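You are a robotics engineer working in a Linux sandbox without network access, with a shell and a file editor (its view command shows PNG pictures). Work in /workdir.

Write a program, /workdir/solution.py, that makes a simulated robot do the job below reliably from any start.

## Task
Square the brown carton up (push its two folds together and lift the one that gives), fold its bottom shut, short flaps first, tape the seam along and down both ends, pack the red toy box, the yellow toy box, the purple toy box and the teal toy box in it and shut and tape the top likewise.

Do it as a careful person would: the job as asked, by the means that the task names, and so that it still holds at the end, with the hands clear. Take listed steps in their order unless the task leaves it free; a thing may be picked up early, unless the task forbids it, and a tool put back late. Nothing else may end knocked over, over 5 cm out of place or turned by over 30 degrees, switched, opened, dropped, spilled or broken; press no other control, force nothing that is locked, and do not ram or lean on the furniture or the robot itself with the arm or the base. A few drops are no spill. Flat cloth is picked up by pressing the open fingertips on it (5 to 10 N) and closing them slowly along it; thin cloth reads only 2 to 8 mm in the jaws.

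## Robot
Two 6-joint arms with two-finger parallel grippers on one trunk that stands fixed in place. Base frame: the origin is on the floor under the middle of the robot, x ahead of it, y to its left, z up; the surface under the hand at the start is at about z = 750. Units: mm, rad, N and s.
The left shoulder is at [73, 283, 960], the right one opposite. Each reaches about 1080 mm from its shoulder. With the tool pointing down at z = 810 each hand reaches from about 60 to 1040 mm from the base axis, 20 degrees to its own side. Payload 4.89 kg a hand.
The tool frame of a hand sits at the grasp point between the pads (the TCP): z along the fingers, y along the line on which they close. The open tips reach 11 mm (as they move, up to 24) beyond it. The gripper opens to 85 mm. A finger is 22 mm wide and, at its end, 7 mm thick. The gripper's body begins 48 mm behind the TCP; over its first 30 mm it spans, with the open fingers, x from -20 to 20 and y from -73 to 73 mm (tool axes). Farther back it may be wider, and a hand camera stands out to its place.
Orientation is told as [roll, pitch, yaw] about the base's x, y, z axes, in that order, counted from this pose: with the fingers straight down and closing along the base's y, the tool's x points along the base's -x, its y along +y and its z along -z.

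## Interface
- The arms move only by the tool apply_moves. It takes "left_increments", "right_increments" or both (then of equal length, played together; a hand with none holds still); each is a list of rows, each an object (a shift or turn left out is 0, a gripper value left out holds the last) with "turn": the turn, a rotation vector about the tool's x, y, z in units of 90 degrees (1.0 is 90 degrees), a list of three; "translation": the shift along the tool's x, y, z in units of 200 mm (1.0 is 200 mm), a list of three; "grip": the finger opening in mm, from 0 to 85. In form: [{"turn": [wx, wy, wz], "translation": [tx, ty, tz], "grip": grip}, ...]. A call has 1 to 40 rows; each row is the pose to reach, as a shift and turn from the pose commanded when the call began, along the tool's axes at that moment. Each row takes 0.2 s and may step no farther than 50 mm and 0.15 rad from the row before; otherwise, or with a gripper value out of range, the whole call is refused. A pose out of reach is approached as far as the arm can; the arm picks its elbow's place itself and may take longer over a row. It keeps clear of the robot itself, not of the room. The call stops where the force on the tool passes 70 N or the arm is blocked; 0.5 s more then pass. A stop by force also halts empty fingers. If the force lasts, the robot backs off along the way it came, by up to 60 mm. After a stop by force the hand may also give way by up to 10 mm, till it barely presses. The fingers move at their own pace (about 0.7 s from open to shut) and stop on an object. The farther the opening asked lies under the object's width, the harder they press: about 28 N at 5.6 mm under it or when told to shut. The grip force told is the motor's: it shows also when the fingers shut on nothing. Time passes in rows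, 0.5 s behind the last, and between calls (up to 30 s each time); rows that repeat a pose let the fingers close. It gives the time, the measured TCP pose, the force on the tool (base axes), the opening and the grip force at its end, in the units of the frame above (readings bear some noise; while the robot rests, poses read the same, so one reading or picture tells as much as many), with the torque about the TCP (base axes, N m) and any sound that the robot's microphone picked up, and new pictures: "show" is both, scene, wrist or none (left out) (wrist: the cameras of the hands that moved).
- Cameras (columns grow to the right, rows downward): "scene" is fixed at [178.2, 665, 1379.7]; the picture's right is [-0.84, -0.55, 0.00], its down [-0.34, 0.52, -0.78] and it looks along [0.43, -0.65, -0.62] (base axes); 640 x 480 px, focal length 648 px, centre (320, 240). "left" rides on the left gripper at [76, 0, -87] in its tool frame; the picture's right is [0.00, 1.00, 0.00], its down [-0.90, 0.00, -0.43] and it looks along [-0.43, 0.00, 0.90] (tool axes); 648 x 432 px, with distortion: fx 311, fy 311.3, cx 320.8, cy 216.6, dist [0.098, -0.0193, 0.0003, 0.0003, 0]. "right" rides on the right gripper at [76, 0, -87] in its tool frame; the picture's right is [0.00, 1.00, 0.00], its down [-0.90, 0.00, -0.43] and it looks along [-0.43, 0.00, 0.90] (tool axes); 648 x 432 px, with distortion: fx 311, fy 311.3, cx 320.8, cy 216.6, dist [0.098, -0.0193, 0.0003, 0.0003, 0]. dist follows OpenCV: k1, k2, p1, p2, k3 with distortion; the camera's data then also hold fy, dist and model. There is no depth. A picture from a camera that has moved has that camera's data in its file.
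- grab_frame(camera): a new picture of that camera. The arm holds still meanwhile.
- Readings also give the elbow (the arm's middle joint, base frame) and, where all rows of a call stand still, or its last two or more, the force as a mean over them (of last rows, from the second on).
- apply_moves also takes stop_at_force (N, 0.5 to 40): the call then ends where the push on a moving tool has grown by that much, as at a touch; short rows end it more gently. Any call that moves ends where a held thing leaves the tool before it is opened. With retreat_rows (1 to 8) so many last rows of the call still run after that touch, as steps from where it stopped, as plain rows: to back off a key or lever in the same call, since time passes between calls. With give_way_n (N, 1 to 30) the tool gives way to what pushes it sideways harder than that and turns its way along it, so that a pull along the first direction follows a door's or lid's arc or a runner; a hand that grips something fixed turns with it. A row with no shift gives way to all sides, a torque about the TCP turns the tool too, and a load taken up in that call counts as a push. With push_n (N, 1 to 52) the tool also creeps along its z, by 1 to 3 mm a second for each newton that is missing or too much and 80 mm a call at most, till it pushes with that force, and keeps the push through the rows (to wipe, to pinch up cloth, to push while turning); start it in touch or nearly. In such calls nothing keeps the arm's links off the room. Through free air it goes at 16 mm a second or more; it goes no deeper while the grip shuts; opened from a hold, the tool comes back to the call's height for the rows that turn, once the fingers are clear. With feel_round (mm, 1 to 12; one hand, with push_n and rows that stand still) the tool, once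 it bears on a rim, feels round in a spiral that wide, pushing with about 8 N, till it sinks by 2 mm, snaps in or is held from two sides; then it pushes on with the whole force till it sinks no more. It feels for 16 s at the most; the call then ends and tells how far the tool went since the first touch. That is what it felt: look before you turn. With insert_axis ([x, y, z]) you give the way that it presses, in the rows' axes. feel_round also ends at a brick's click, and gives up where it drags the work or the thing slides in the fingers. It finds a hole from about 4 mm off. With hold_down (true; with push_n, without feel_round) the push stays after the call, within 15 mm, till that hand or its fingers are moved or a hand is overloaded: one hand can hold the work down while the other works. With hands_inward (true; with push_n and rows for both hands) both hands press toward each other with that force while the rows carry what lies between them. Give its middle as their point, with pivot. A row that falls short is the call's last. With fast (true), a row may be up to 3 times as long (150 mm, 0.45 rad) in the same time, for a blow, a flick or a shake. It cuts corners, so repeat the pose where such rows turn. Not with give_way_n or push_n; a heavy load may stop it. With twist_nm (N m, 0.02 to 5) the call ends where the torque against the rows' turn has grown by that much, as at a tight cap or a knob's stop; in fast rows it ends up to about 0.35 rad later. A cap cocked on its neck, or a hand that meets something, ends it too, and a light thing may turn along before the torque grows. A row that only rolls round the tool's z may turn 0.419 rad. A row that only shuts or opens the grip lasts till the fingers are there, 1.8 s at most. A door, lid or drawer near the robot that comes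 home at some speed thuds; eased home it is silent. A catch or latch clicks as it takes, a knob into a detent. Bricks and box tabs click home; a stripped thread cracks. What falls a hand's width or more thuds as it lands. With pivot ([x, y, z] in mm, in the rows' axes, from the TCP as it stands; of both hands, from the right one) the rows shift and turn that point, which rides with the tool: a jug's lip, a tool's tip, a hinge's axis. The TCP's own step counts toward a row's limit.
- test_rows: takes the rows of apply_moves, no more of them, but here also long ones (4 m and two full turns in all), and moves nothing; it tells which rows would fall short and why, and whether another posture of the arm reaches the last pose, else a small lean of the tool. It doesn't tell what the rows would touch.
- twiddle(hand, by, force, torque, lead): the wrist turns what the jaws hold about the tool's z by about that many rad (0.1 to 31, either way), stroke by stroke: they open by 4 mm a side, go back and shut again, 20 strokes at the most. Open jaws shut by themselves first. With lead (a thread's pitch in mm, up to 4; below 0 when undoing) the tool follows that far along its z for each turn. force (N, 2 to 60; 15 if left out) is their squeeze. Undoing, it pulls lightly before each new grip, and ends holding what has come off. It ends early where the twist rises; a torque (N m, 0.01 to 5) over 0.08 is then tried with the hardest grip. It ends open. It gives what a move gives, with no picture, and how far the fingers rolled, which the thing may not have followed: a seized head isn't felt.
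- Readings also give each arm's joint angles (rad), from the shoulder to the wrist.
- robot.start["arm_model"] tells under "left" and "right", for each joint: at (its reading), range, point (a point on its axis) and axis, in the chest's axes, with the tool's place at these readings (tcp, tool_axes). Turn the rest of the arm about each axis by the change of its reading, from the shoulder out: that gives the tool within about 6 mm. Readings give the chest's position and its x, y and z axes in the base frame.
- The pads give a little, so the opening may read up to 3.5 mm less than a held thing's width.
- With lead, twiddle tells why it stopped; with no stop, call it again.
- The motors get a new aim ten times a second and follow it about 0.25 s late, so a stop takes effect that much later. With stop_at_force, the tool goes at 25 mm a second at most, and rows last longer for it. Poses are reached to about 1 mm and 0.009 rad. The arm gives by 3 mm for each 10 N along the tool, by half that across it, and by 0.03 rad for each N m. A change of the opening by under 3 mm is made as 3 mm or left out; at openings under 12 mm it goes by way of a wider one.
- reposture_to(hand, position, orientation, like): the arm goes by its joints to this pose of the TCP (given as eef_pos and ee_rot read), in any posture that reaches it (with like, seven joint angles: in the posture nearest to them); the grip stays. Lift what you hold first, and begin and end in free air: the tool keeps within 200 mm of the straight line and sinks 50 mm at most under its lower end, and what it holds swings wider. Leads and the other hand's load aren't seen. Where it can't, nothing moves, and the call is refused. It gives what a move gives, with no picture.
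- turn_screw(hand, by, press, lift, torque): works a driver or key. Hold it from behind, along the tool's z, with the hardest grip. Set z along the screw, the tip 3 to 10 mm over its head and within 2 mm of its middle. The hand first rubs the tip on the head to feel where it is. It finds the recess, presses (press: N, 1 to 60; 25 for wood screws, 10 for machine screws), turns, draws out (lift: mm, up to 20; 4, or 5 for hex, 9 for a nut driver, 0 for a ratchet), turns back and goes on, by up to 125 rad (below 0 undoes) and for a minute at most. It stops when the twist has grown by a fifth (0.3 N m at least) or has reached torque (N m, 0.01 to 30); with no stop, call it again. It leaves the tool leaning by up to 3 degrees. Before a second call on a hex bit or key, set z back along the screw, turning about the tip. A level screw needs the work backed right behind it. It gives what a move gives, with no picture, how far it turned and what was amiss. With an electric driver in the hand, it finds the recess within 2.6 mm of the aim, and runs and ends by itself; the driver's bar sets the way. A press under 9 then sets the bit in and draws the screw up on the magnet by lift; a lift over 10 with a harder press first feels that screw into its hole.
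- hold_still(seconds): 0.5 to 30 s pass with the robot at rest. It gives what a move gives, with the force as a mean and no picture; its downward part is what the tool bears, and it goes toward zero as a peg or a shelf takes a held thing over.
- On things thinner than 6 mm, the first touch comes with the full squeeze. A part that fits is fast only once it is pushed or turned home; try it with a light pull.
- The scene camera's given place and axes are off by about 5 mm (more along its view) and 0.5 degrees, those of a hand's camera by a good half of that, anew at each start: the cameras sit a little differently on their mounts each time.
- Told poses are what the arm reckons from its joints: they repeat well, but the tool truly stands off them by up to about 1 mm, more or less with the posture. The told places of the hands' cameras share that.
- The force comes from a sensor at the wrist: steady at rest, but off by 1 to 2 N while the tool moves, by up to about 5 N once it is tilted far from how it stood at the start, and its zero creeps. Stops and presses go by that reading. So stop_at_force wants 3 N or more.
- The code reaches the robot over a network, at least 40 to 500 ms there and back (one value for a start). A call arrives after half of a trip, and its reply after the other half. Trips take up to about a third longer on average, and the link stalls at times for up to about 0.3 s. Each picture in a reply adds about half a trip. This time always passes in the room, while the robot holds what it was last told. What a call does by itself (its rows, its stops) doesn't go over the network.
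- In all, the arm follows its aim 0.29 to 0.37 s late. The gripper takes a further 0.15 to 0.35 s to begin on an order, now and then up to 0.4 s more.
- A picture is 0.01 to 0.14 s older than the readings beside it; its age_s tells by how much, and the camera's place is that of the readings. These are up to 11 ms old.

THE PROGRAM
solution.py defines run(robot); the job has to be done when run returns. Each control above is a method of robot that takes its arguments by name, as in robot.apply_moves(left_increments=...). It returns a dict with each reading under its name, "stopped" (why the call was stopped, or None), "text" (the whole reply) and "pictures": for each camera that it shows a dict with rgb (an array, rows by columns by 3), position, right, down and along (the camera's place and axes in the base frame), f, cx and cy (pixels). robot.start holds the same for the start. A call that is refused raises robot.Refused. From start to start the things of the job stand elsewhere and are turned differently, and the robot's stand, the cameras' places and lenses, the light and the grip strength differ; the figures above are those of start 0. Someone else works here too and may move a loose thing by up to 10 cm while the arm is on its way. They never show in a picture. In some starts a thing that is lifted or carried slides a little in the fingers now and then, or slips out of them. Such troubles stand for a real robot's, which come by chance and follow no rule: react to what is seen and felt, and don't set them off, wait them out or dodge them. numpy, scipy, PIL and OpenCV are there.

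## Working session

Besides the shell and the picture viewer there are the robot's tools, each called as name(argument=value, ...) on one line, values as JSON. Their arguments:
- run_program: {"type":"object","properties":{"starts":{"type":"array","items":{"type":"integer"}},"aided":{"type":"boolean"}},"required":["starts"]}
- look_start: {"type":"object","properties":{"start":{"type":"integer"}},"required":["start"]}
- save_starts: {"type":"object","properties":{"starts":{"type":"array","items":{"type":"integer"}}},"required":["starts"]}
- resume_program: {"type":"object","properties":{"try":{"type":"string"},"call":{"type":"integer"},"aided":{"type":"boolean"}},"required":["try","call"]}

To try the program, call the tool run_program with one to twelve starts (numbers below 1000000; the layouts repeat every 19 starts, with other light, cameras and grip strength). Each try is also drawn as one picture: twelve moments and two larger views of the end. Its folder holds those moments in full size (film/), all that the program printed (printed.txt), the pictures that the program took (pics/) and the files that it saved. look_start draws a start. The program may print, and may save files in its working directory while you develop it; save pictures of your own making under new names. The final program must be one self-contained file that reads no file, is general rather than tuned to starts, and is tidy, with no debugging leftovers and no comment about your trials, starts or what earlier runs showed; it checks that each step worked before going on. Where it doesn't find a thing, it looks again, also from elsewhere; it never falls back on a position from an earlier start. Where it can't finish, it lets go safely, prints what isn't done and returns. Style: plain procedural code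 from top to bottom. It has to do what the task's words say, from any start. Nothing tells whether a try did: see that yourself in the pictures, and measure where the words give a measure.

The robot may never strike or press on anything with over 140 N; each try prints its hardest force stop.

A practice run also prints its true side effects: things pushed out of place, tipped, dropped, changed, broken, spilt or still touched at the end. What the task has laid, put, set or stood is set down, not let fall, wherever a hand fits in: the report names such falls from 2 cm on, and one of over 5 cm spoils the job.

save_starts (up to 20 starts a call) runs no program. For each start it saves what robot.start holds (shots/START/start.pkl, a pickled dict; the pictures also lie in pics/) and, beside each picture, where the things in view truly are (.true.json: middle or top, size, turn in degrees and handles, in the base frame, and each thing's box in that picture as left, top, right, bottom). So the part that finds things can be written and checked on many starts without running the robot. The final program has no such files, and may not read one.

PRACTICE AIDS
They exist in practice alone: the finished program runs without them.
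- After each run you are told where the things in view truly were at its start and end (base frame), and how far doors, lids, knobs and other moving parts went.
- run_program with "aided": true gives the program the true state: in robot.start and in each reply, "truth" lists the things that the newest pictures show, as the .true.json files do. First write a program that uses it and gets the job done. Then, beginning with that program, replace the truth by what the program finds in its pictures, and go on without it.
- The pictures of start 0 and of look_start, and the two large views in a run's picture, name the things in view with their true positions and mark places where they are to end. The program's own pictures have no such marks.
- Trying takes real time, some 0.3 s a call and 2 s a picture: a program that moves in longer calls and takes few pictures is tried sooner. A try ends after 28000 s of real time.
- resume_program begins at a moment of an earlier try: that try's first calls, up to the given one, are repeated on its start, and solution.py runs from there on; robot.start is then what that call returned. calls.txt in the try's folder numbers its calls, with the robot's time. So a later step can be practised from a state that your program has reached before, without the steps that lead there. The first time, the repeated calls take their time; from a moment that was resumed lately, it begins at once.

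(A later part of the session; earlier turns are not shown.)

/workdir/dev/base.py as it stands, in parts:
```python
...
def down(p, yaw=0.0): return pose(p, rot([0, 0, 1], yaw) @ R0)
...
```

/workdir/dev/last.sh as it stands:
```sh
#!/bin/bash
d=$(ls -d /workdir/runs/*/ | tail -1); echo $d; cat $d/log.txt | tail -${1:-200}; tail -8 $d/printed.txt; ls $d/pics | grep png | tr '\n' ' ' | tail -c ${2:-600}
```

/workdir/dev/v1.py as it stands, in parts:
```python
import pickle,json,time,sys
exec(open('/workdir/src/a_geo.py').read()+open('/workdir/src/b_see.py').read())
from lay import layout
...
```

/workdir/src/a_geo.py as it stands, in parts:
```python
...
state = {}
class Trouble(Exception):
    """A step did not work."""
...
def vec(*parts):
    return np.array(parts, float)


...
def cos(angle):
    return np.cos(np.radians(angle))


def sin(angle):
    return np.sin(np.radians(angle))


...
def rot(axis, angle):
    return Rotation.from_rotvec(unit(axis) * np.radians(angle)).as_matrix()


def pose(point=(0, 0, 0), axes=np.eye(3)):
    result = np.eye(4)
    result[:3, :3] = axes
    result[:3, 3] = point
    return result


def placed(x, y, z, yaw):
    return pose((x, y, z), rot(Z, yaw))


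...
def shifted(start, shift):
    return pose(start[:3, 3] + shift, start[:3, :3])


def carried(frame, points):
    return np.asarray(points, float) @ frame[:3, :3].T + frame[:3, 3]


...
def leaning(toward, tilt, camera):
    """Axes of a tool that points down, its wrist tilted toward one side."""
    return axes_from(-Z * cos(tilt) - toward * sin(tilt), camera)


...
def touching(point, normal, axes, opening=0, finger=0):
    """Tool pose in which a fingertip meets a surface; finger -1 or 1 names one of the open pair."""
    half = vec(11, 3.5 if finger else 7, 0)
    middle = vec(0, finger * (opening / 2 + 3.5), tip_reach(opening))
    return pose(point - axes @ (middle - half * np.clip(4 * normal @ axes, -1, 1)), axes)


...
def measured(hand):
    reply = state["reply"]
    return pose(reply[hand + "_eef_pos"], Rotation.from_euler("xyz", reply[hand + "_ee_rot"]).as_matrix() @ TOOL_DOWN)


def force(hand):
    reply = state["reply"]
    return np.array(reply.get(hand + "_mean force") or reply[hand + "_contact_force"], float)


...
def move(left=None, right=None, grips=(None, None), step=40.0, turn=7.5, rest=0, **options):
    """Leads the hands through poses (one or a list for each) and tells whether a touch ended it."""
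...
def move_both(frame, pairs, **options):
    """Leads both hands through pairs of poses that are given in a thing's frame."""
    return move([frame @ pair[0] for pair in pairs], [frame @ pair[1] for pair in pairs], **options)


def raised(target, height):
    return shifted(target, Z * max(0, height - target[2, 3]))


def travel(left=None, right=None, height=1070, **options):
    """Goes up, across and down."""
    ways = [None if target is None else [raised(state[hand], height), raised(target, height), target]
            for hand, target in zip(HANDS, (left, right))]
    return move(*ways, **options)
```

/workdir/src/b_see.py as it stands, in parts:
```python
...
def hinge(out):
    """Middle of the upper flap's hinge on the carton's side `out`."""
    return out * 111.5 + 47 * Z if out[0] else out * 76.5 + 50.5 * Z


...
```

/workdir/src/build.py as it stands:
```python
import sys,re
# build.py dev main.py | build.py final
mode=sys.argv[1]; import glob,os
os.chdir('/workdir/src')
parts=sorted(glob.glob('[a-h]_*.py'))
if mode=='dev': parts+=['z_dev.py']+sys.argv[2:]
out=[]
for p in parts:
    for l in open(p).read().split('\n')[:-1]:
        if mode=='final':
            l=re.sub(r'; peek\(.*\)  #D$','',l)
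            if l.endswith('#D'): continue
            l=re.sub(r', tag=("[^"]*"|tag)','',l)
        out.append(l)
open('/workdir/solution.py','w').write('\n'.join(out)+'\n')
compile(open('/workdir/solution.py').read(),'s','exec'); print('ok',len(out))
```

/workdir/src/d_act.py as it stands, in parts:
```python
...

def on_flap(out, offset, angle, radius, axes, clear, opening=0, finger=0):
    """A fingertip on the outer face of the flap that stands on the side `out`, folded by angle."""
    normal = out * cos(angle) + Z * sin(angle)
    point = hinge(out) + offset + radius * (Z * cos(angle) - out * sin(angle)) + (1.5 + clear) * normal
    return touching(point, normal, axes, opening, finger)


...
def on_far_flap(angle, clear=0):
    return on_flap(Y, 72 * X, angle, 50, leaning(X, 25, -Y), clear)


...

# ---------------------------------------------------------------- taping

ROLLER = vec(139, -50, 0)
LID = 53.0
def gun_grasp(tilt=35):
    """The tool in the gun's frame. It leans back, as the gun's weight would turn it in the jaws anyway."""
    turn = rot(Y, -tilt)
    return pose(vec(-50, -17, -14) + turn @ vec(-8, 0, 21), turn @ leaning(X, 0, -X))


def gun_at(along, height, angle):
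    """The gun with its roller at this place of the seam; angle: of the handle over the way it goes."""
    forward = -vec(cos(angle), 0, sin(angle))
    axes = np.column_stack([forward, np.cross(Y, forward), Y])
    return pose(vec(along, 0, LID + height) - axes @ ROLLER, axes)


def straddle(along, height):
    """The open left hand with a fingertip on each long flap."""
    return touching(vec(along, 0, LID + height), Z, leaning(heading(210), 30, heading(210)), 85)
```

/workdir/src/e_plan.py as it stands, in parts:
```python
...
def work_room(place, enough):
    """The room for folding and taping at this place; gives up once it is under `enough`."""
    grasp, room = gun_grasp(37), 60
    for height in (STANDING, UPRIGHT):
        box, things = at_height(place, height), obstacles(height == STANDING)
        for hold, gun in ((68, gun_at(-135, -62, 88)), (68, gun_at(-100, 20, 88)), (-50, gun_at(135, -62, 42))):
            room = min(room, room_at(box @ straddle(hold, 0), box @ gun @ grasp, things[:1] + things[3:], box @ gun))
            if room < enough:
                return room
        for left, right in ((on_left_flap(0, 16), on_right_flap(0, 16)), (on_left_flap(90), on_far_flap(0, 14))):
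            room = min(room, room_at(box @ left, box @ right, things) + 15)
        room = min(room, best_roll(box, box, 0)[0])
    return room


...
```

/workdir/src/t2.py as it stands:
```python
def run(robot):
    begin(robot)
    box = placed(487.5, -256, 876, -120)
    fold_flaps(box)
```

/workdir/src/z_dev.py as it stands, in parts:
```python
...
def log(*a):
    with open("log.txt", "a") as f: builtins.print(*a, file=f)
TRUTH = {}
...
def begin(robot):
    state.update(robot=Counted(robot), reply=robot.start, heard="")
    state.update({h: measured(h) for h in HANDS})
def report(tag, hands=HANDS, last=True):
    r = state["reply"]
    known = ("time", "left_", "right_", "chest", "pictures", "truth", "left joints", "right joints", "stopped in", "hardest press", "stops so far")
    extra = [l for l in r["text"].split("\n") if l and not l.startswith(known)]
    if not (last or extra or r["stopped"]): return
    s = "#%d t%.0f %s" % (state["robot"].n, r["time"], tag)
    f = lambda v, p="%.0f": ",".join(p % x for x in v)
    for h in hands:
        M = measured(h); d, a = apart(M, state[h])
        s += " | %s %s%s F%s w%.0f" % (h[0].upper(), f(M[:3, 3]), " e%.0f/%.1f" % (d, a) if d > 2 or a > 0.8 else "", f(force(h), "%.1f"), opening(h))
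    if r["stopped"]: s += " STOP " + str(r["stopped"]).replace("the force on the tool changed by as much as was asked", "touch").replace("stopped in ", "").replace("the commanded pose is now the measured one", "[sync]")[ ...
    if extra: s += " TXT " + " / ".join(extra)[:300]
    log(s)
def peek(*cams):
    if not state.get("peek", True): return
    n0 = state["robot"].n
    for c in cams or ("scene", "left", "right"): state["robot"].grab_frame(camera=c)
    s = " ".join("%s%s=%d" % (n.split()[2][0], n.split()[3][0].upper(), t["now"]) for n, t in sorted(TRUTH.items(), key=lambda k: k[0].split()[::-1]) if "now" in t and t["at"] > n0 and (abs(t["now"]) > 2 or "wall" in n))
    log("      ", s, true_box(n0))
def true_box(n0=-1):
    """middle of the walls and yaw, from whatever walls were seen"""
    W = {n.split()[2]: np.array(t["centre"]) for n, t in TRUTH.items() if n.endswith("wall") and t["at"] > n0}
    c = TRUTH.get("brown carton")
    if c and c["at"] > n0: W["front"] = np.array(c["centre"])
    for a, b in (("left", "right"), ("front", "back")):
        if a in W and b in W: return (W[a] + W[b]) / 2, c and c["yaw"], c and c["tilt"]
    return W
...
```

```bash
cd /workdir/src; python3 - <<'E'
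s=open('d_act.py').read()
a=s.index('def on_flap('); b=s.index('# ---------------------------------------------------------------- taping')
new='''def flap_axes(out, angle):
    """The way from hinge to edge and the outer normal of the flap on the side `out`, folded by angle."""
    return Z * cos(angle) - out * sin(angle), out * cos(angle) + Z * sin(angle)


def on_left_flap(angle, clear=0):
    """The open left hand: one finger folds the left flap, the other comes down on the right one."""
    along, normal = flap_axes(-X, angle)
    point = hinge(-X) - 36 * Y + np.interp(angle, (0, 90), (56, 65.5)) * along + (1.5 + clear) * normal
    return touching(point, normal, leaning(X, 0, -Y), 85, 1)


def on_right_flap(angle, clear=0):
    along, normal = flap_axes(X, angle)
    return touching(hinge(X) + 20 * Y + 44 * along + (1.5 + clear) * normal, normal, leaning(X, 25, -Y))


def on_long_flap(side, angle, clear=0):
    """The right hand on the far flap (side 1) or the left on the near one (-1).

    The fingertip starts on the flap's edge: bearing down there, it keeps the light carton from sliding.
    """
    along, normal = flap_axes(side * Y, angle)
    radius = np.interp(angle, (0, 50, 70), (73, 75, 54))
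    bearing_on = flap_axes(side * Y, max(angle, 65))[1]
    point = hinge(side * Y) + side * 45 * X + radius * along + 1.5 * normal + clear * bearing_on
    return touching(point, bearing_on, rot(X, -25 * side) @ leaning(side * X, 22, -Y))


def fold_flaps(box):
    """Folds both short flaps in, then both long ones, which keep the short ones down."""
    travel(box @ shifted(on_left_flap(0, 16), 45 * Z), box @ shifted(on_right_flap(0, 16), 55 * Z), grips=(85, 0), tag="over short")
    move_both(box, [(on_left_flap(0, 16), on_right_flap(0, 16))], step=15, tag="down")
    pairs = [(on_left_flap(a), on_right_flap(min(92, 1.5 * a))) for a in np.linspace(0, 92, 13)]
    move_both(box, pairs, step=10, rest=2, tag="short"); peek()  #D
    way = [shifted(on_right_flap(92), vec(25, 0, 115)), on_long_flap(1, 0, 40), on_long_flap(1, 0, 12)]
    move(right=[box @ p for p in way], step=20, tag="to far")
    move(right=box @ on_long_flap(1, 0), step=4, rest=2, tag="edge"); peek()  #D
    move(right=[box @ on_long_flap(1, a) for a in np.linspace(0, 15, 4)], step=7, rest=2, tag="far"); peek()  #D
    move(right=[box @ on_long_flap(1, a) for a in np.linspace(15, 60, 7)], step=7, rest=2, tag="far"); peek()  #D
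    move(left=box @ shifted(on_left_flap(90), vec(-20, 0, 115)), step=15, tag="left up"); peek()  #D
    move_both(box, [(on_long_flap(-1, 0, 40), on_long_flap(1, 72)), (on_long_flap(-1, 0, 12), on_long_flap(1, 85))], grips=(0, None), step=15, tag="to near")
    move(left=box @ on_long_flap(-1, 0), step=4, rest=2, tag="edge"); peek()  #D
    move_both(box, [(on_long_flap(-1, a), on_long_flap(1, max(85, a))) for a in np.linspace(0, 92, 14)], step=7, rest=2, tag="near"); peek()  #D
    move_both(box, [[shifted(on_long_flap(side, 92), vec(0, side * 25, 100)) for side in (-1, 1)]], step=12, tag="let go"); peek()  #D


'''
open('d_act.py','w').write(s[:a]+new+s[b:])
s=open('e_plan.py').read()
s=s.replace("(on_left_flap(90), on_far_flap(0, 14))","(on_left_flap(90), on_long_flap(1, 0))")
open('e_plan.py','w').write(s)
E
python3 build.py dev t2.py
```

```text
ok 757
```

resume_program(try="031_start1", call=55, aided=true)

```text
start 1: the program ran to its end; ended at 150 s after 37 calls; force stops 0; side effects: none; picture: runs/033_start1/film.png
truly, at the start (base frame, mm): brown carton middle [487.0, -160.0, 752.0], turned -90.0 degrees; red toy box middle [440.0, 224.0, 770.0], turned -95.0 degrees; brown carton inside top [442.0, -160.0, 828.0], turned -90.0 degrees; yellow toy box middle [604.0, 19.0, 770.0], turned 106.0 degrees; purple toy box middle [596.0, 206.0, 770.0], turned 90.0 degrees; teal toy box middle [382.0, 90.0, 770.0], turned 116.0 degrees; leaflet middle [821.0, -235.0, 883.0], turned -90.0 degrees; brown carton back top flap middle [576.0, -310.0, 761.0], turned to 0.0 degrees (shut 90.0, open 0.0); brown carton back wall middle [487.0, -310.0, 761.0], turned to 178.0 degrees (shut 90.0, open 0.0); brown carton front top flap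 middle [576.0, -160.0, 752.0], turned to 0.0 degrees (shut 90.0, open 0.0); brown carton left top flap middle [572.0, -125.0, 758.0], turned to 0.0 degrees (shut 90.0, open 0.0); brown carton back bottom flap middle [398.0, -310.0, 761.0], turned to 0.0 degrees (shut 90.0, open 0.0); brown carton left wall middle [487.0, -125.0, 758.0], turned to 2.0 degrees (shut 90.0, open 0.0); red tape gun middle [516.0, -571.0, 779.0], turned 10.0 degrees; brown carton front bottom flap middle [398.0, -160.0, 752.0], turned to 0.0 degrees (shut 90.0, open 0.0); brown carton left bottom flap middle [402.0, -125.0, 758.0], turned to 0.0 degrees (shut 90.0, open 0.0)
truly, at the end (base frame, mm): brown carton middle [420.0, -215.0, 876.0], turned -117.0 degrees; red toy box middle [440.0, 224.0, 770.0], turned -95.0 degrees; brown carton inside top [489.0, -250.0, 921.0], turned -117.0 degrees; yellow toy box middle [604.0, 19.0, 770.0], turned 106.0 degrees; purple toy box middle [596.0, 206.0, 770.0], turned 90.0 degrees; teal toy box middle [382.0, 90.0, 770.0], turned 116.0 degrees; brown carton front bottom flap middle [445.0, -228.0, 953.0], turned to 47.6 degrees (shut 90.0, open 0.0); brown carton back bottom flap middle [533.0, -267.0, 952.0], turned to 49.8 degrees (shut 90.0, open 0.0); brown carton right bottom flap middle [455.0, -312.0, 924.0], turned to 88.5 degrees (shut 90.0, open 0.0); brown carton left bottom flap middle [524.0, -182.0, 924.0], turned to 88.5 degrees (shut 90.0, open 0.0); brown carton back wall middle [559.0, -280.0, 876.0], turned to 88.1 degrees (shut 90.0, open 0.0); brown carton right wall middle [439.0, -347.0, 876.0], turned to 91.9 degrees (shut 90.0, open 0.0); brown carton left wall middle [541.0, -148.0, 876.0], turned to 91.9 degrees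 (shut 90.0, open 0.0); brown carton front top flap middle [421.0, -215.0, 788.0], turned to 0.9 degrees (shut 90.0, open 0.0); brown carton left top flap middle [541.0, -148.0, 792.0], turned to 0.0 degrees (shut 90.0, open 0.0); red tape gun middle [516.0, -571.0, 779.0], turned 10.0 degrees
truly, parts that move: brown carton back top flap turns from 90 (shut) to 0 (open) degrees: 0 at the start, -1 to 0.8 on the way, -1 at the end; brown carton back wall turns from 90 (shut) to 0 (open) degrees: 178 at the start, 87.6 to 178 on the way, 88.1 at the end; brown carton front top flap turns from 90 (shut) to 0 (open) degrees: 0 at the start, 0 to 3 on the way, 0.9 at the end; brown carton left top flap turns from 90 (shut) to 0 (open) degrees: 0 at the start, 0 to 0 on the way, 0 at the end; brown carton back bottom flap turns from 90 (shut) to 0 (open) degrees: 0 at the start, -1.5 to 88.9 on the way, 49.8 at the end; brown carton left wall turns from 90 (shut) to 0 (open) degrees: 2 at the start, 2 to 92.4 on the way, 91.9 at the end; brown carton front bottom flap turns from 90 (shut) to 0 (open) degrees: 0 at the start, -1.5 to 89.5 on the way, 47.6 at the end; brown carton left bottom flap turns from 90 (shut) to 0 (open) degrees: 0 at the start, 0 to 91.1 on the way, 88.5 at the end
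```

```bash
/workdir/dev/last.sh 60 500
```

```text
/workdir/runs/033_start1/
#1 t104 over short | L 499,-163,1034 F0.0,-0.6,-0.3 w85 | R 432,-392,1041 F-0.6,-0.5,0.3 w0
#2 t106 down | L 499,-162,989 F0.5,0.1,0.2 w85 | R 432,-393,986 F-0.6,-0.5,0.3 w0
#3 t110 short | L 455,-238,934 F0.6,2.5,4.6 w86 | R 469,-328,948 F-0.3,-0.7,0.8 w0
       lB=90 rB=90 bW=87 lW=92 rW=92 (array([ 489.5, -247.5,  876. ]), -116.0, 90)
#7 t115 to far | R 545,-345,1033 F0.1,-0.9,-0.1 w0
#8 t117 edge | R 541,-342,1024 e2/0.3 F-0.4,-0.2,4.8 w0
       lB=91 rB=90 bW=87 lW=92 rW=92 (array([ 489.5, -248. ,  876. ]), -116.0, 90)
#12 t121 far | R 525,-334,1023 e3/0.3 F1.9,-4.0,5.2 w0
       bB=12 lB=91 rB=91 bW=87 lW=92 rW=92 (array([ 488.5, -247.5,  876. ]), -116.0, 90)
#16 t126 far | R 491,-314,984 F-0.5,-0.2,4.8 w0
       bB=59 lB=91 rB=91 bW=87 lW=92 rW=92 (array([ 489.5, -247.5,  876. ]), -116.0, 90)
#20 t130 left up | L 465,-220,1050 F-0.6,0.0,-0.5 w85
       bB=59 lB=88 rB=86 bW=87 lW=92 rW=92 (array([ 489.5, -247.5,  876. ]), -116.0, 90)
#24 t134 to near | L 430,-167,1031 e2/0.2 F0.2,-0.7,0.8 w0 | R 485,-310,962 e3/0.4 F1.3,-2.7,5.3 w0
#25 t136 edge | L 434,-170,1026 e4/0.5 F-0.5,-0.3,10.2 w0
       bB=80 lB=89 rB=88 fT=2 bW=87 lW=92 rW=92 (array([ 486.5, -246. ,  876. ]), -116.0, 90)
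#30 t144 near | L 490,-203,954 F-2.1,1.3,5.5 w0 | R 485,-310,955 e3/0.3 F2.2,-0.8,4.1 w0
       bB=88 fB=89 lB=89 rB=89 bW=87 lW=92 rW=92 (array([ 489.5, -247. ,  876. ]), -116.0, 90)
#34 t148 let go | L 469,-190,1052 F0.6,-1.2,0.3 w0 | R 505,-321,1053 F-0.2,-0.8,-0.7 w0
       bB=49 fB=47 lB=88 rB=88 bW=88 lW=91 rW=91 (array([ 490. , -247.5,  876. ]), -117.0, 90)
074_right.png 079_scene.png 080_left.png 081_right.png 085_scene.png 086_left.png 087_right.png 089_scene.png 090_left.png 091_right.png 093_scene.png 094_left.png 095_right.png 097_scene.png 098_left.png 099_right.png 102_scene.png 103_left.png 104_right.png 108_scene.png 109_left.png 110_right.png 112_scene.png 113_left.png 114_right.png 
```

```bash
cd /workdir/src; python3 - <<'E'
s=open('d_act.py').read()
s=s.replace('''point = hinge(-X) - 36 * Y + np.interp(angle, (0, 90), (56, 65.5)) * along + (1.5 + clear) * normal''','''point = hinge(-X) + np.interp(angle, (35, 90), (-10, -36)) * Y + np.interp(angle, (0, 90), (56, 65.5)) * along + (1.5 + clear) * normal''')
s=s.replace('''    return touching(hinge(X) + 20 * Y + 44 * along + (1.5 + clear) * normal, normal, leaning(X, 25, -Y))''','''    point = hinge(X) + np.interp(angle, (30, 70), (-10, 18)) * Y + np.interp(angle, (30, 90), (56, 44)) * along + (1.5 + clear) * normal
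    return touching(point, normal, leaning(X, 25, -Y))''')
s=s.replace('''on_right_flap(min(92, 1.5 * a)))''','''on_right_flap(np.interp(a, (0, 30, 58), (0, 30, 92))))''')
s+='''

def take_gun():
    """Takes the gun by its handle and lifts it."""
    grasp = state["gun"] @ gun_grasp()
    travel(right=shifted(grasp, 90 * Z), grips=(None, 55), tag="over gun")
    move(right=grasp, step=15, tag="down")
    move(grips=(None, 0), rest=5, tag="shut")
    move(right=[shifted(grasp, 30 * Z)], step=6, tag="lift")
    move(right=[shifted(grasp, 220 * Z)], step=20, rest=3, tag="lift")


def return_gun():
    place = state["gun"] @ state["grasp"]
    travel(right=shifted(place, 60 * Z), step=25, turn=6, tag="over place")
    feel("right", shifted(place, 14 * Z), -Z, 7, 30)
    move(grips=(None, 55), rest=4, tag="open"); peek()  #D
    move(right=shifted(state["right"], 150 * Z), step=20, tag="up")


def tape_seam(box):
    """Lays one strip: up the left end, along the seam and down the right end, and cuts it."""
    def gun(*place):
        return box @ gun_at(*place) @ state["grasp"]

    def lead(*places, **options):
        move(right=[gun(*place) for place in places], step=8, turn=4, rest=2, **options)
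        roller_report(box)  #D

    onward = box[:3, 0]
    travel(box @ straddle(68, 75), gun(-170, 60, 88), height=1100, grips=(85, None), step=25, turn=6, tag="over")
    move(left=box @ straddle(68, 4), step=8, tag="straddle")
    feel("left", state["left"], -Z, 14, 14); peek()  #D
    move(right=gun(-170, -62, 88), step=20, tag="beside")
    wall = -137 + feel("right", gun(-137, -62, 88), onward, 5, 30); peek()  #D
    lead((wall, -5, 88), (wall - 4, 6, 88), (wall - 4, 22, 88), (-103, 22, 88), tag="up")
    top = 22 - feel("right", state["right"], -Z, 12, 20); peek()  #D
    move(left=[box @ straddle(68, 30), box @ shifted(straddle(40, 70), -150 * Y)], step=15, tag="left off"); peek()  #D
    lead((0, top, 65), tag="along"); peek()  #D
    lead((100, top, 42), tag="along"); peek()  #D
    move(left=[box @ straddle(-50, 40), box @ straddle(-50, 6)], step=20, tag="left on")
    feel("left", state["left"], -Z, 16, 16)
    lead((110, top + 6, 42), (134, top + 6, 42), (134, -12, 42), tag="over"); peek()  #D
    wall = 134 - feel("right", state["right"], -onward, 5, 25); peek()  #D
    lead((wall, -62, 42), tag="down"); peek()  #D
    for angle in (48, 53, 58, 62, 66):
        state["heard"] = ""
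        lead((wall, -62, angle), tag="tilt %d" % angle)
        if "snap" in state["heard"]:
            break
    peek()  #D
    lead((wall + 50, -62, angle), tag="off"); peek()  #D
    move(box @ straddle(-50, 100), gun(wall + 60, 60, angle), step=20, tag="clear"); peek()  #D
'''
open('d_act.py','w').write(s)
s=open('a_geo.py').read()
s=s.replace('''def raised(target''','''def feel(hand, start, way, push, reach):
    """Steps from a free pose along a way till the hand pushes with this force; tells how far that was."""
    move(**{hand: start}, step=15, rest=3, tag="free")
    free, depth, felt = force(hand), 0.0, 0.0
    while felt < push - 0.6:
        depth += np.clip((push - felt) * (0.3 if way[2] else 1.0), 0.5, 3)
        if depth > reach:
            raise Trouble("the %s hand did not meet what it felt for" % hand)
        move(**{hand: shifted(start, depth * way)}, rest=2, tag=None)
        felt = (free - force(hand)) @ way
    log("      felt %.1f at %.1f" % (felt, depth))  #D
    return depth


def raised(target''')
open('a_geo.py','w').write(s)
s=open('z_dev.py').read()
s=s.replace('''    if not (last or extra or r["stopped"]): return''','''    if not ((last and tag is not None) or extra or r["stopped"]): return''')
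s+='''def true_grasp():
    """tool in the gun's frame, from the gun's centre and handle as truly placed"""
    state["robot"].grab_frame(camera="right"); t = TRUTH["red tape gun"]; H = gun_grasp(); Gi = H @ np.linalg.inv(measured("right"))
    c, hd = [carried(Gi, p) for p in (t["centre"], t["handles"][0])]
    a = np.degrees(np.arctan2(hd[2] - c[2], c[0] - hd[0])); log("      gun in hand", c, hd, "%.1f" % a, t["at"] - state["robot"].n)
    return np.linalg.inv(pose(vec(c[0], 0, c[2]), rot(Y, a))) @ H
def roller_report(box):
    log("      roller", carried(np.linalg.inv(box) @ measured("right") @ np.linalg.inv(state["grasp"]), ROLLER) - LID * Z, "M", np.round(state["reply"]["right_moment"], 2).tolist(), "L", force("left"))
def box_now(z):
    state["peek"] = True; peek(); b = true_box(); return placed(b[0][0], b[0][1], z, b[1])
'''
open('z_dev.py','w').write(s)
E
cat > t2.py <<'E'
def run(robot):
    begin(robot)
    box = placed(487.5, -256, 876, -120); state["gun"] = placed(516, -571, 779, 10)
    fold_flaps(box)
    box = box_now(876)
    move(left=shifted(state["left"], vec(0, 100, 50)))
    take_gun(); state["grasp"] = true_grasp()
    tape_seam(box)
    true_grasp()
    return_gun(); peek()
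E
python3 build.py dev t2.py
```

```text
ok 841
```

resume_program(try="031_start1", call=55, aided=true)

```text
start 1: the program crashed; ended at 144 s after 30 calls; force stops 1, the hardest at 76 N; side effects: toy carton right bottom is still touched; toy carton front bottom is still touched; picture: runs/034_start1/film.png
truly, at the start (base frame, mm): brown carton middle [487.0, -160.0, 752.0], turned -90.0 degrees; red toy box middle [440.0, 224.0, 770.0], turned -95.0 degrees; brown carton inside top [442.0, -160.0, 828.0], turned -90.0 degrees; yellow toy box middle [604.0, 19.0, 770.0], turned 106.0 degrees; purple toy box middle [596.0, 206.0, 770.0], turned 90.0 degrees; teal toy box middle [382.0, 90.0, 770.0], turned 116.0 degrees; leaflet middle [821.0, -235.0, 883.0], turned -90.0 degrees; brown carton back top flap middle [576.0, -310.0, 761.0], turned to 0.0 degrees (shut 90.0, open 0.0); brown carton back wall middle [487.0, -310.0, 761.0], turned to 178.0 degrees (shut 90.0, open 0.0); brown carton front top flap middle [576.0, -160.0, 752.0], turned to 0.0 degrees (shut 90.0, open 0.0); brown carton left top flap middle [572.0, -125.0, 758.0], turned to 0.0 degrees (shut 90.0, open 0.0); brown carton back bottom flap middle [398.0, -310.0, 761.0], turned to 0.0 degrees (shut 90.0, open 0.0); brown carton left wall middle [487.0, -125.0, 758.0], turned to 2.0 degrees (shut 90.0, open 0.0); red tape gun middle [516.0, -571.0, 779.0], turned 10.0 degrees; brown carton front bottom flap middle [398.0, -160.0, 752.0], turned to 0.0 degrees (shut 90.0, open 0.0); brown carton left bottom flap middle [402.0, -125.0, 758.0], turned to 0.0 degrees (shut 90.0, open 0.0)
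truly, at the end (base frame, mm): brown carton middle [458.0, -253.0, 876.0], turned -114.0 degrees; red toy box middle [440.0, 224.0, 770.0], turned -95.0 degrees; brown carton inside top [529.0, -284.0, 919.0], turned -114.0 degrees; yellow toy box middle [604.0, 19.0, 770.0], turned 106.0 degrees; purple toy box middle [596.0, 206.0, 770.0], turned 90.0 degrees; teal toy box middle [382.0, 90.0, 770.0], turned 116.0 degrees; brown carton right bottom flap middle [498.0, -350.0, 927.0], turned to 81.5 degrees (shut 90.0, open 0.0); brown carton front bottom flap middle [463.0, -255.0, 964.0], turned to 6.7 degrees (shut 90.0, open 0.0); brown carton left bottom flap middle [564.0, -209.0, 944.0], turned to 53.8 degrees (shut 90.0, open 0.0); brown carton right wall middle [483.0, -384.0, 874.0], turned to 91.6 degrees (shut 90.0, open 0.0); brown carton back bottom flap middle [602.0, -312.0, 962.0], turned to -0.7 degrees (shut 90.0, open 0.0); brown carton back wall middle [600.0, -311.0, 873.0], turned to 88.4 degrees (shut 90.0, open 0.0); brown carton left wall middle [574.0, -180.0, 874.0], turned to 91.6 degrees (shut 90.0, open 0.0); brown carton front top flap middle [451.0, -250.0, 787.0], turned to -9.2 degrees (shut 90.0, open 0.0); brown carton back top flap middle [588.0, -306.0, 786.0], turned to 17.6 degrees (shut 90.0, open 0.0); brown carton left top flap middle [573.0, -179.0, 789.0], turned to -1.1 degrees (shut 90.0, open 0.0)
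truly, parts that move: brown carton back top flap turns from 90 (shut) to 0 (open) degrees: 0 at the start, 0 to 17.7 on the way, 17.6 at the end; brown carton back wall turns from 90 (shut) to 0 (open) degrees: 178 at the start, 88.4 to 178 on the way, 88.4 at the end; brown carton front top flap turns from 90 (shut) to 0 (open) degrees: 0 at the start, -9.4 to 1.1 on the way, -9.2 at the end; brown carton left top flap turns from 90 (shut) to 0 (open) degrees: 0 at the start, -1.1 to 0 on the way, -1.1 at the end; brown carton back bottom flap turns from 90 (shut) to 0 (open) degrees: 0 at the start, -1.4 to 0 on the way, -0.7 at the end; brown carton left wall turns from 90 (shut) to 0 (open) degrees: 2 at the start, 2 to 91.6 on the way, 91.6 at the end; brown carton front bottom flap turns from 90 (shut) to 0 (open) degrees: 0 at the start, -1.4 to 6.7 on the way, 6.7 at the end; brown carton left bottom flap turns from 90 (shut) to 0 (open) degrees: 0 at the start, 0 to 90.7 on the way, 53.8 at the end
Traceback (most recent call last):
  File "solution.py", line 835, in run
    fold_flaps(box)
    ~~~~~~~~~~^^^^^
  File "solution.py", line 612, in fold_flaps
    move_both(box, [(on_long_flap(-1, a), on_long_flap(1, max(85, a))) for a in np.linspace(0, 92, 14)], step=7, rest=2, tag="near"); peek()  #D
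    ~~~~~~~~~^^^^^^^^^^^^^^^^^^^^^^^^^^^^^^^^^^^^^^^^^^^^^^^^^^^^^^^^^^^^^^^^^^^^^^^^^^^^^^^^^^^^^^^^^^^^^^^^^^^^^^^^^^^^^^^^^^^^^^^
  File "solution.py", line 184, in move_both
    return move([frame @ pair[0] for pair in pairs], [frame @ pair[1] for pair in pairs], **options)
  File "solution.py", line 174, in move
    raise Trouble("an arm could not go its way")
<run_path>.Trouble: an arm could not go its way
```

```bash
/workdir/dev/last.sh 100 700
```

```text
/workdir/runs/034_start1/
#1 t104 over short | L 521,-176,1034 F0.1,-0.6,-0.1 w85 | R 406,-377,1053 F-0.5,-0.5,0.2 w0
#2 t106 down | L 521,-176,990 F0.6,-0.1,0.3 w85 | R 406,-377,998 F-0.7,-0.4,0.3 w0
#4 t112 short | L 456,-238,935 F1.0,2.4,5.0 w86 | R 467,-327,948 F-0.8,-0.1,1.1 w0
       lB=90 rB=90 bW=92 lW=87 rW=87 (array([ 496.5, -263. ,  876. ]), -111.0, 90)
#8 t117 to far | R 545,-345,1033 F0.1,-1.2,-0.2 w0
#9 t119 edge | R 541,-342,1022 F0.1,-0.8,-0.3 w0
       lB=90 rB=90 bW=92 lW=87 rW=87 (array([ 496.5, -263.5,  876. ]), -111.0, 90)
#13 t122 far | R 524,-332,1020 F-0.3,-1.0,-0.4 w0
       lB=90 rB=90 bW=92 lW=87 rW=87 (array([ 496.5, -263.5,  876. ]), -111.0, 90)
#17 t128 far | R 491,-314,983 F-0.2,-1.1,-0.2 w0
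       lB=90 rB=90 bW=92 lW=87 rW=87 (array([ 496.5, -263.5,  876. ]), -111.0, 90)
#21 t132 left up | L 465,-220,1049 F-0.5,0.1,0.0 w85
       lB=53 rB=64 bW=92 lW=87 rW=87 (array([ 496.5, -263. ,  876. ]), -111.0, 90)
#25 t135 to near | L 429,-168,1032 F-0.4,0.0,0.6 w0 | R 484,-310,960 F0.8,-1.0,1.9 w0
#26 t137 edge | L 434,-170,1023 F0.3,0.5,4.8 w0
       lB=53 rB=82 bW=92 lW=87 rW=87 (array([ 493., -261.,  876.]), -111.0, 90)
#30 t144 near | L 482,-197,1020 F-1.5,-0.4,7.3 w0 | R 484,-310,960 F-1.3,-0.9,1.9 w0 STOP row 20 (left hand): the force on the tool passed its limit at 76 N (the readings are from after the stop); [sync]
  File "solution.py", line 612, in fold_flaps
    move_both(box, [(on_long_flap(-1, a), on_long_flap(1, max(85, a))) for a in np.linspace(0, 92, 14)], step=7, rest=2, tag="near"); peek()  #D
    ~~~~~~~~~^^^^^^^^^^^^^^^^^^^^^^^^^^^^^^^^^^^^^^^^^^^^^^^^^^^^^^^^^^^^^^^^^^^^^^^^^^^^^^^^^^^^^^^^^^^^^^^^^^^^^^^^^^^^^^^^^^^^^^^
  File "solution.py", line 184, in move_both
    return move([frame @ pair[0] for pair in pairs], [frame @ pair[1] for pair in pairs], **options)
  File "solution.py", line 174, in move
    raise Trouble("an arm could not go its way")
<run_path>.Trouble: an arm could not go its way
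074_right.png 081_scene.png 082_left.png 083_right.png 087_scene.png 088_left.png 089_right.png 091_scene.png 092_left.png 093_right.png 095_scene.png 096_left.png 097_right.png 099_scene.png 100_left.png 101_right.png 104_scene.png 105_left.png 106_right.png 
```

```bash
cd /workdir/src; python3 - <<'E'
s=open('d_act.py').read()
a=s.index('def on_left_flap('); b=s.index('# ---------------------------------------------------------------- taping')
new='''def on_left_flap(angle, clear=0):
    """The open left hand: one finger folds the left flap, the other comes down on the right one."""
    along, normal = flap_axes(-X, angle)
    point = hinge(-X) - 36 * Y + np.interp(angle, (0, 90), (56, 65.5)) * along + (1.5 + clear) * normal
    return touching(point, normal, leaning(X, 0, -Y), 85, 1)


def on_flap(out, angle, above=0):
    """The shut fingers on the right, far or near flap.

    They start on the flap's edge: bearing down there, they keep the light carton from sliding.
    """
    along, normal = flap_axes(out, angle)
    if out[0]:
        aside, axes, radius = -12 * Y, leaning(X, 25, X), np.interp(angle, (50, 70, 90), (75, 54, 18))
    else:
        aside, radius = 45 * out[1] * X, np.interp(angle, (50, 70), (75, 54))
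        axes = rot(X, -25 * out[1]) @ leaning(out[1] * X, 22, -Y)
    point = hinge(out) + aside + radius * along + 1.5 * normal + above * Z
    return touching(point, flap_axes(out, max(angle, 65))[1], axes)


def fold_flap(box, hand, out, last_angle):
    """Finds a flap's edge by touch and folds the flap in."""
    above = 9 - feel(hand, box @ on_flap(out, 0, 9), -Z, 6, 19)
    way = [box @ on_flap(out, a, np.interp(a, (0, 60, 75, 90), (above, 0, 0, -1.5))) for a in np.linspace(0, last_angle, 14)]
    press_on(**{hand: way}, step=7, rest=2, tag="fold"); peek()  #D


def fold_flaps(box):
    """Folds both short flaps in, then both long ones, which keep the short ones down."""
    travel(box @ shifted(on_left_flap(0, 16), 45 * Z), box @ on_flap(X, 0, 40), grips=(85, 0), tag="over short")
    fold_flap(box, "right", X, 90)
    press_on([box @ on_left_flap(0, 16)] + [box @ on_left_flap(a) for a in np.linspace(0, 92, 13)], step=10, rest=2, tag="left"); peek()  #D
    move(right=[box @ shifted(on_flap(X, 90), vec(25, 0, 115)), box @ on_flap(Y, 0, 40)], step=20, tag="to far")
    fold_flap(box, "right", Y, 60)
    move(left=[box @ shifted(on_left_flap(90), vec(-20, 0, 115)), box @ on_flap(-Y, 0, 40)], step=15, tag="left up")
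    press_on(right=[box @ on_flap(Y, a) for a in (70, 80, 90)], grips=(0, None), step=7, rest=2, tag="far"); peek()  #D
    fold_flap(box, "left", -Y, 90)
    move_both(box, [[shifted(on_flap(out, 90), 25 * out + 100 * Z) for out in (-Y, Y)]], step=12, tag="let go"); peek()  #D


'''
open('d_act.py','w').write(s[:a]+new+s[b:])
s=open('e_plan.py').read()
s=s.replace("((on_left_flap(0, 16), on_right_flap(0, 16)), (on_left_flap(90), on_long_flap(1, 0)))","((on_left_flap(0, 16), on_flap(X, 0)), (on_left_flap(90), on_flap(Y, 0)))")
open('e_plan.py','w').write(s)
s=open('a_geo.py').read()
s=s.replace('''def feel(hand''','''def press_on(*ways, **options):
    """A slow move in touch with the carton, which is not to meet anything hard."""
    if move(*ways, stop_at_force=28, **options):
        raise Trouble("a hand met more resistance than card offers")


def feel(hand''')
open('a_geo.py','w').write(s)
E
python3 build.py dev t2.py
```

```text
ok 846
```

resume_program(try="031_start1", call=55, aided=true)

```text
start 1: the program crashed; ended at 157 s after 28 calls; force stops 0; side effects: toy carton left bottom is still touched; toy carton back bottom is still touched; picture: runs/035_start1/film.png
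truly, at the start (base frame, mm): brown carton middle [487.0, -160.0, 752.0], turned -90.0 degrees; red toy box middle [440.0, 224.0, 770.0], turned -95.0 degrees; brown carton inside top [442.0, -160.0, 828.0], turned -90.0 degrees; yellow toy box middle [604.0, 19.0, 770.0], turned 106.0 degrees; purple toy box middle [596.0, 206.0, 770.0], turned 90.0 degrees; teal toy box middle [382.0, 90.0, 770.0], turned 116.0 degrees; leaflet middle [821.0, -235.0, 883.0], turned -90.0 degrees; brown carton back top flap middle [576.0, -310.0, 761.0], turned to 0.0 degrees (shut 90.0, open 0.0); brown carton back wall middle [487.0, -310.0, 761.0], turned to 178.0 degrees (shut 90.0, open 0.0); brown carton front top flap middle [576.0, -160.0, 752.0], turned to 0.0 degrees (shut 90.0, open 0.0); brown carton left top flap middle [572.0, -125.0, 758.0], turned to 0.0 degrees (shut 90.0, open 0.0); brown carton back bottom flap middle [398.0, -310.0, 761.0], turned to 0.0 degrees (shut 90.0, open 0.0); brown carton left wall middle [487.0, -125.0, 758.0], turned to 2.0 degrees (shut 90.0, open 0.0); red tape gun middle [516.0, -571.0, 779.0], turned 10.0 degrees; brown carton front bottom flap middle [398.0, -160.0, 752.0], turned to 0.0 degrees (shut 90.0, open 0.0); brown carton left bottom flap middle [402.0, -125.0, 758.0], turned to 0.0 degrees (shut 90.0, open 0.0)
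truly, at the end (base frame, mm): brown carton middle [372.0, -269.0, 876.0], turned -125.0 degrees; red toy box middle [440.0, 224.0, 770.0], turned -95.0 degrees; brown carton inside top [435.0, -313.0, 921.0], turned -125.0 degrees; yellow toy box middle [604.0, 19.0, 770.0], turned 106.0 degrees; purple toy box middle [596.0, 206.0, 770.0], turned 90.0 degrees; teal toy box middle [382.0, 90.0, 770.0], turned 116.0 degrees; brown carton left bottom flap middle [499.0, -223.0, 960.0], turned to 16.5 degrees (shut 90.0, open 0.0); brown carton back bottom flap middle [507.0, -342.0, 965.0], turned to 0.5 degrees (shut 90.0, open 0.0); brown carton left wall middle [504.0, -214.0, 876.0], turned to 96.7 degrees (shut 90.0, open 0.0); brown carton front bottom flap middle [369.0, -267.0, 965.0], turned to -5.8 degrees (shut 90.0, open 0.0); brown carton back wall middle [507.0, -342.0, 876.0], turned to 83.4 degrees (shut 90.0, open 0.0); brown carton right bottom flap middle [391.0, -370.0, 945.0], turned to 54.6 degrees (shut 90.0, open 0.0); brown carton left top flap middle [504.0, -214.0, 791.0], turned to 0.0 degrees (shut 90.0, open 0.0); brown carton front top flap middle [373.0, -270.0, 788.0], turned to 1.1 degrees (shut 90.0, open 0.0); brown carton right wall middle [376.0, -397.0, 876.0], turned to 96.6 degrees (shut 90.0, open 0.0); brown carton back top flap middle [507.0, -342.0, 788.0], turned to 0.7 degrees (shut 90.0, open 0.0)
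truly, parts that move: brown carton back top flap turns from 90 (shut) to 0 (open) degrees: 0 at the start, 0 to 0.7 on the way, 0.7 at the end; brown carton back wall turns from 90 (shut) to 0 (open) degrees: 178 at the start, 83.4 to 178 on the way, 83.4 at the end; brown carton front top flap turns from 90 (shut) to 0 (open) degrees: 0 at the start, 0 to 1.1 on the way, 1.1 at the end; brown carton left top flap turns from 90 (shut) to 0 (open) degrees: 0 at the start, 0 to 0 on the way, 0 at the end; brown carton back bottom flap turns from 90 (shut) to 0 (open) degrees: 0 at the start, 0 to 0.5 on the way, 0.5 at the end; brown carton left wall turns from 90 (shut) to 0 (open) degrees: 2 at the start, 2 to 96.7 on the way, 96.7 at the end; brown carton front bottom flap turns from 90 (shut) to 0 (open) degrees: 0 at the start, -5.8 to 0.1 on the way, -5.8 at the end; brown carton left bottom flap turns from 90 (shut) to 0 (open) degrees: 0 at the start, 0 to 16.9 on the way, 16.5 at the end
Traceback (most recent call last):
  File "solution.py", line 840, in run
    fold_flaps(box)
    ~~~~~~~~~~^^^^^
  File "solution.py", line 614, in fold_flaps
    fold_flap(box, "right", Y, 60)
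    ~~~~~~~~~^^^^^^^^^^^^^^^^^^^^^
  File "solution.py", line 605, in fold_flap
    press_on(**{hand: way}, step=7, rest=2, tag="fold"); peek()  #D
    ~~~~~~~~^^^^^^^^^^^^^^^^^^^^^^^^^^^^^^^^^^^^^^^^^^^
  File "solution.py", line 190, in press_on
    raise Trouble("a hand met more resistance than card offers")
<run_path>.Trouble: a hand met more resistance than card offers
```

```bash
/workdir/dev/last.sh 100 700
```

```text
/workdir/runs/035_start1/
#1 t106 over short | L 499,-163,1034 F-0.4,-0.3,-0.4 w85 | R 416,-356,1060 F-0.9,-0.5,0.3 w0
#2 t108 free | R 416,-357,1028 F-1.0,-0.2,-0.1 w0
      felt 5.7 at 9.9
#10 t125 fold | R 431,-331,951 F0.1,0.5,4.9 w0
       rB=93 bW=92 lW=88 rW=88 (array([ 480.5, -267. ,  888.5]), -120.0, 90)
#14 t134 left | L 456,-238,942 e9/1.6 F0.5,3.0,20.4 w86
       lB=16 rB=64 bW=89 lW=90 rW=90 (array([ 455.5, -313.5,  876. ]), -119.0, 90)
#18 t140 to far | R 540,-341,1064 F-0.5,-1.1,0.0 w0
#19 t142 free | R 540,-342,1033 F-0.2,-1.0,0.0 w0
      felt 6.7 at 12.3
#28 t156 fold | R 523,-333,1025 F-0.9,-3.8,6.7 w0 STOP row 8 (right hand): touch; the commanded pose now lies on the row's line, as far along as the tool got
    fold_flap(box, "right", Y, 60)
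    ~~~~~~~~~^^^^^^^^^^^^^^^^^^^^^
  File "solution.py", line 605, in fold_flap
    press_on(**{hand: way}, step=7, rest=2, tag="fold"); peek()  #D
    ~~~~~~~~^^^^^^^^^^^^^^^^^^^^^^^^^^^^^^^^^^^^^^^^^^^
  File "solution.py", line 190, in press_on
    raise Trouble("a hand met more resistance than card offers")
<run_path>.Trouble: a hand met more resistance than card offers
074_right.png 088_scene.png 089_left.png 090_right.png 093_scene.png 094_left.png 095_right.png 
```

```bash
cd /workdir/src; python3 - <<'E'
s=open('d_act.py').read()
a=s.index('def on_left_flap('); b=s.index('# ---------------------------------------------------------------- taping')
new='''def on_short_flap(out, angle, clear=0):
    along, normal = flap_axes(out, angle)
    return touching(hinge(out) + 15 * Y + 44 * along + (1.5 + clear) * normal, normal, leaning(out, 25, -Y))


def on_both_short_flaps(angle, clear=0):
    """The open left hand: one finger folds the left flap, the other comes down on the right one."""
    along, normal = flap_axes(-X, angle)
    return touching(hinge(-X) - 36 * Y + 65.5 * along + (1.5 + clear) * normal, normal, leaning(X, 0, -Y), 85, 1)


def on_long_flap(side, angle, above=0):
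    """The shut fingers on the edge of the far flap (side 1) or the near one (-1).

    Bearing down there, they keep the light carton from sliding.
    """
    along, normal = flap_axes(side * Y, angle)
    point = hinge(side * Y) + side * 45 * X + 75 * along + 1.5 * normal + above * Z
    return touching(point, flap_axes(side * Y, 65)[1], rot(X, -25 * side) @ leaning(side * X, 22, -Y))


def fold_long_flap(box, hand, side, last_angle):
    """Finds a flap's edge by touch and folds the flap in."""
    above = 9 - feel(hand, box @ on_long_flap(side, 0, 9), -Z, 6, 19)
    way = [box @ on_long_flap(side, a, np.interp(a, (20, 60), (above, 0))) for a in np.linspace(0, last_angle, 14)]
    press_on(**{hand: way}, step=7, rest=2, tag="fold"); peek()  #D


def fold_flaps(box):
    """Folds both short flaps in, then both long ones, which keep the short ones down."""
    travel(*[box @ shifted(on_short_flap(out, 0, 16), 60 * Z) for out in (-X, X)], grips=(0, 0), tag="over short")
    steps = [(0, 16)] + [(angle, 0) for angle in np.linspace(0, 90, 10)]
    press_on(*[[box @ on_short_flap(out, *step) for step in steps] for out in (-X, X)], step=10, rest=2, tag="short"); peek()  #D
    move(left=[box @ on_short_flap(-X, a) for a in (70, 50, 35)] + [box @ shifted(on_short_flap(-X, 35), 70 * Z)], step=15, tag="left up")
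    move(left=box @ shifted(on_both_short_flaps(45, 10), 45 * Z), grips=(85, None), step=20, rest=4, tag="open")
    press_on([box @ on_both_short_flaps(45, 10)] + [box @ on_both_short_flaps(a) for a in (45, 60, 70, 80, 92)], step=10, rest=2, tag="both"); peek()  #D
    move(right=[box @ shifted(on_short_flap(X, 90), vec(25, 0, 115)), box @ on_long_flap(1, 0, 40)], step=20, tag="to far")
    fold_long_flap(box, "right", 1, 60)
    move(left=[box @ shifted(on_both_short_flaps(90), vec(-20, 0, 115)), box @ on_long_flap(-1, 0, 40)], step=15, tag="left up")
    press_on(right=[box @ on_long_flap(1, a) for a in (70, 80, 87)], grips=(0, None), step=7, rest=2, tag="far"); peek()  #D
    move(right=[box @ on_long_flap(1, a) for a in (70, 55, 40)] + [box @ on_long_flap(1, 30, 70)], step=12, tag="let go")
    fold_long_flap(box, "left", -1, 87)
    move(left=[box @ on_long_flap(-1, a) for a in (70, 55, 40)] + [box @ on_long_flap(-1, 30, 70)], step=12, tag="let go"); peek()  #D


'''
open('d_act.py','w').write(s[:a]+new+s[b:])
s=open('e_plan.py').read()
s=s.replace("((on_left_flap(0, 16), on_flap(X, 0)), (on_left_flap(90), on_flap(Y, 0)))","((on_short_flap(-X, 0, 16), on_short_flap(X, 0, 16)), (on_both_short_flaps(90), on_long_flap(1, 0)))")
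open('e_plan.py','w').write(s)
E
python3 build.py dev t2.py
```

```text
ok 849
```

resume_program(try="031_start1", call=55, aided=true)

```text
start 1: the program crashed; ended at 215 s after 63 calls; force stops 0; side effects: none; picture: runs/036_start1/film.png
truly, at the start (base frame, mm): brown carton middle [487.0, -160.0, 752.0], turned -90.0 degrees; red toy box middle [440.0, 224.0, 770.0], turned -95.0 degrees; brown carton inside top [442.0, -160.0, 828.0], turned -90.0 degrees; yellow toy box middle [604.0, 19.0, 770.0], turned 106.0 degrees; purple toy box middle [596.0, 206.0, 770.0], turned 90.0 degrees; teal toy box middle [382.0, 90.0, 770.0], turned 116.0 degrees; leaflet middle [821.0, -235.0, 883.0], turned -90.0 degrees; brown carton back top flap middle [576.0, -310.0, 761.0], turned to 0.0 degrees (shut 90.0, open 0.0); brown carton back wall middle [487.0, -310.0, 761.0], turned to 178.0 degrees (shut 90.0, open 0.0); brown carton front top flap middle [576.0, -160.0, 752.0], turned to 0.0 degrees (shut 90.0, open 0.0); brown carton left top flap middle [572.0, -125.0, 758.0], turned to 0.0 degrees (shut 90.0, open 0.0); brown carton back bottom flap middle [398.0, -310.0, 761.0], turned to 0.0 degrees (shut 90.0, open 0.0); brown carton left wall middle [487.0, -125.0, 758.0], turned to 2.0 degrees (shut 90.0, open 0.0); red tape gun middle [516.0, -571.0, 779.0], turned 10.0 degrees; brown carton front bottom flap middle [398.0, -160.0, 752.0], turned to 0.0 degrees (shut 90.0, open 0.0); brown carton left bottom flap middle [402.0, -125.0, 758.0], turned to 0.0 degrees (shut 90.0, open 0.0)
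truly, at the end (base frame, mm): brown carton middle [420.0, -218.0, 876.0], turned -120.0 degrees; red toy box middle [440.0, 224.0, 770.0], turned -95.0 degrees; yellow toy box middle [604.0, 19.0, 770.0], turned 106.0 degrees; purple toy box middle [596.0, 206.0, 770.0], turned 90.0 degrees; teal toy box middle [382.0, 90.0, 770.0], turned 116.0 degrees; brown carton front bottom flap middle [444.0, -232.0, 953.0], turned to 46.5 degrees (shut 90.0, open 0.0); brown carton back bottom flap middle [529.0, -283.0, 955.0], turned to 43.6 degrees (shut 90.0, open 0.0); brown carton right bottom flap middle [449.0, -321.0, 926.0], turned to 86.5 degrees (shut 90.0, open 0.0); brown carton left bottom flap middle [523.0, -193.0, 925.0], turned to 86.8 degrees (shut 90.0, open 0.0); brown carton right wall middle [430.0, -354.0, 876.0], turned to 89.7 degrees (shut 90.0, open 0.0); brown carton back wall middle [552.0, -296.0, 876.0], turned to 90.3 degrees (shut 90.0, open 0.0); brown carton left wall middle [542.0, -160.0, 876.0], turned to 89.7 degrees (shut 90.0, open 0.0); brown carton front top flap middle [420.0, -218.0, 788.0], turned to 0.9 degrees (shut 90.0, open 0.0); leaflet middle [821.0, -235.0, 883.0], turned -90.0 degrees; brown carton back top flap middle [552.0, -296.0, 788.0], turned to 0.8 degrees (shut 90.0, open 0.0); brown carton left top flap middle [542.0, -160.0, 792.0], turned to 0.0 degrees (shut 90.0, open 0.0)
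truly, parts that move: brown carton back top flap turns from 90 (shut) to 0 (open) degrees: 0 at the start, 0 to 0.8 on the way, 0.8 at the end; brown carton back wall turns from 90 (shut) to 0 (open) degrees: 178 at the start, 90.1 to 178 on the way, 90.3 at the end; brown carton front top flap turns from 90 (shut) to 0 (open) degrees: 0 at the start, 0 to 1.4 on the way, 0.9 at the end; brown carton left top flap turns from 90 (shut) to 0 (open) degrees: 0 at the start, 0 to 0 on the way, 0 at the end; brown carton back bottom flap turns from 90 (shut) to 0 (open) degrees: 0 at the start, -0.6 to 88.9 on the way, 43.6 at the end; brown carton left wall turns from 90 (shut) to 0 (open) degrees: 2 at the start, 2 to 89.9 on the way, 89.7 at the end; brown carton front bottom flap turns from 90 (shut) to 0 (open) degrees: 0 at the start, 0 to 88.9 on the way, 46.5 at the end; brown carton left bottom flap turns from 90 (shut) to 0 (open) degrees: 0 at the start, 0 to 91.1 on the way, 86.8 at the end
Traceback (most recent call last):
  File "solution.py", line 847, in run
    tape_seam(box)
    ~~~~~~~~~^^^^^
  File "solution.py", line 678, in tape_seam
    travel(box @ straddle(68, 75), gun(-170, 60, 88), height=1100, grips=(85, None), step=25, turn=6, tag="over")
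    ~~~~~~^^^^^^^^^^^^^^^^^^^^^^^^^^^^^^^^^^^^^^^^^^^^^^^^^^^^^^^^^^^^^^^^^^^^^^^^^^^^^^^^^^^^^^^^^^^^^^^^^^^^^^^
  File "solution.py", line 215, in travel
    return move(*ways, **options)
  File "solution.py", line 174, in move
    raise Trouble("an arm could not go its way")
<run_path>.Trouble: an arm could not go its way
```

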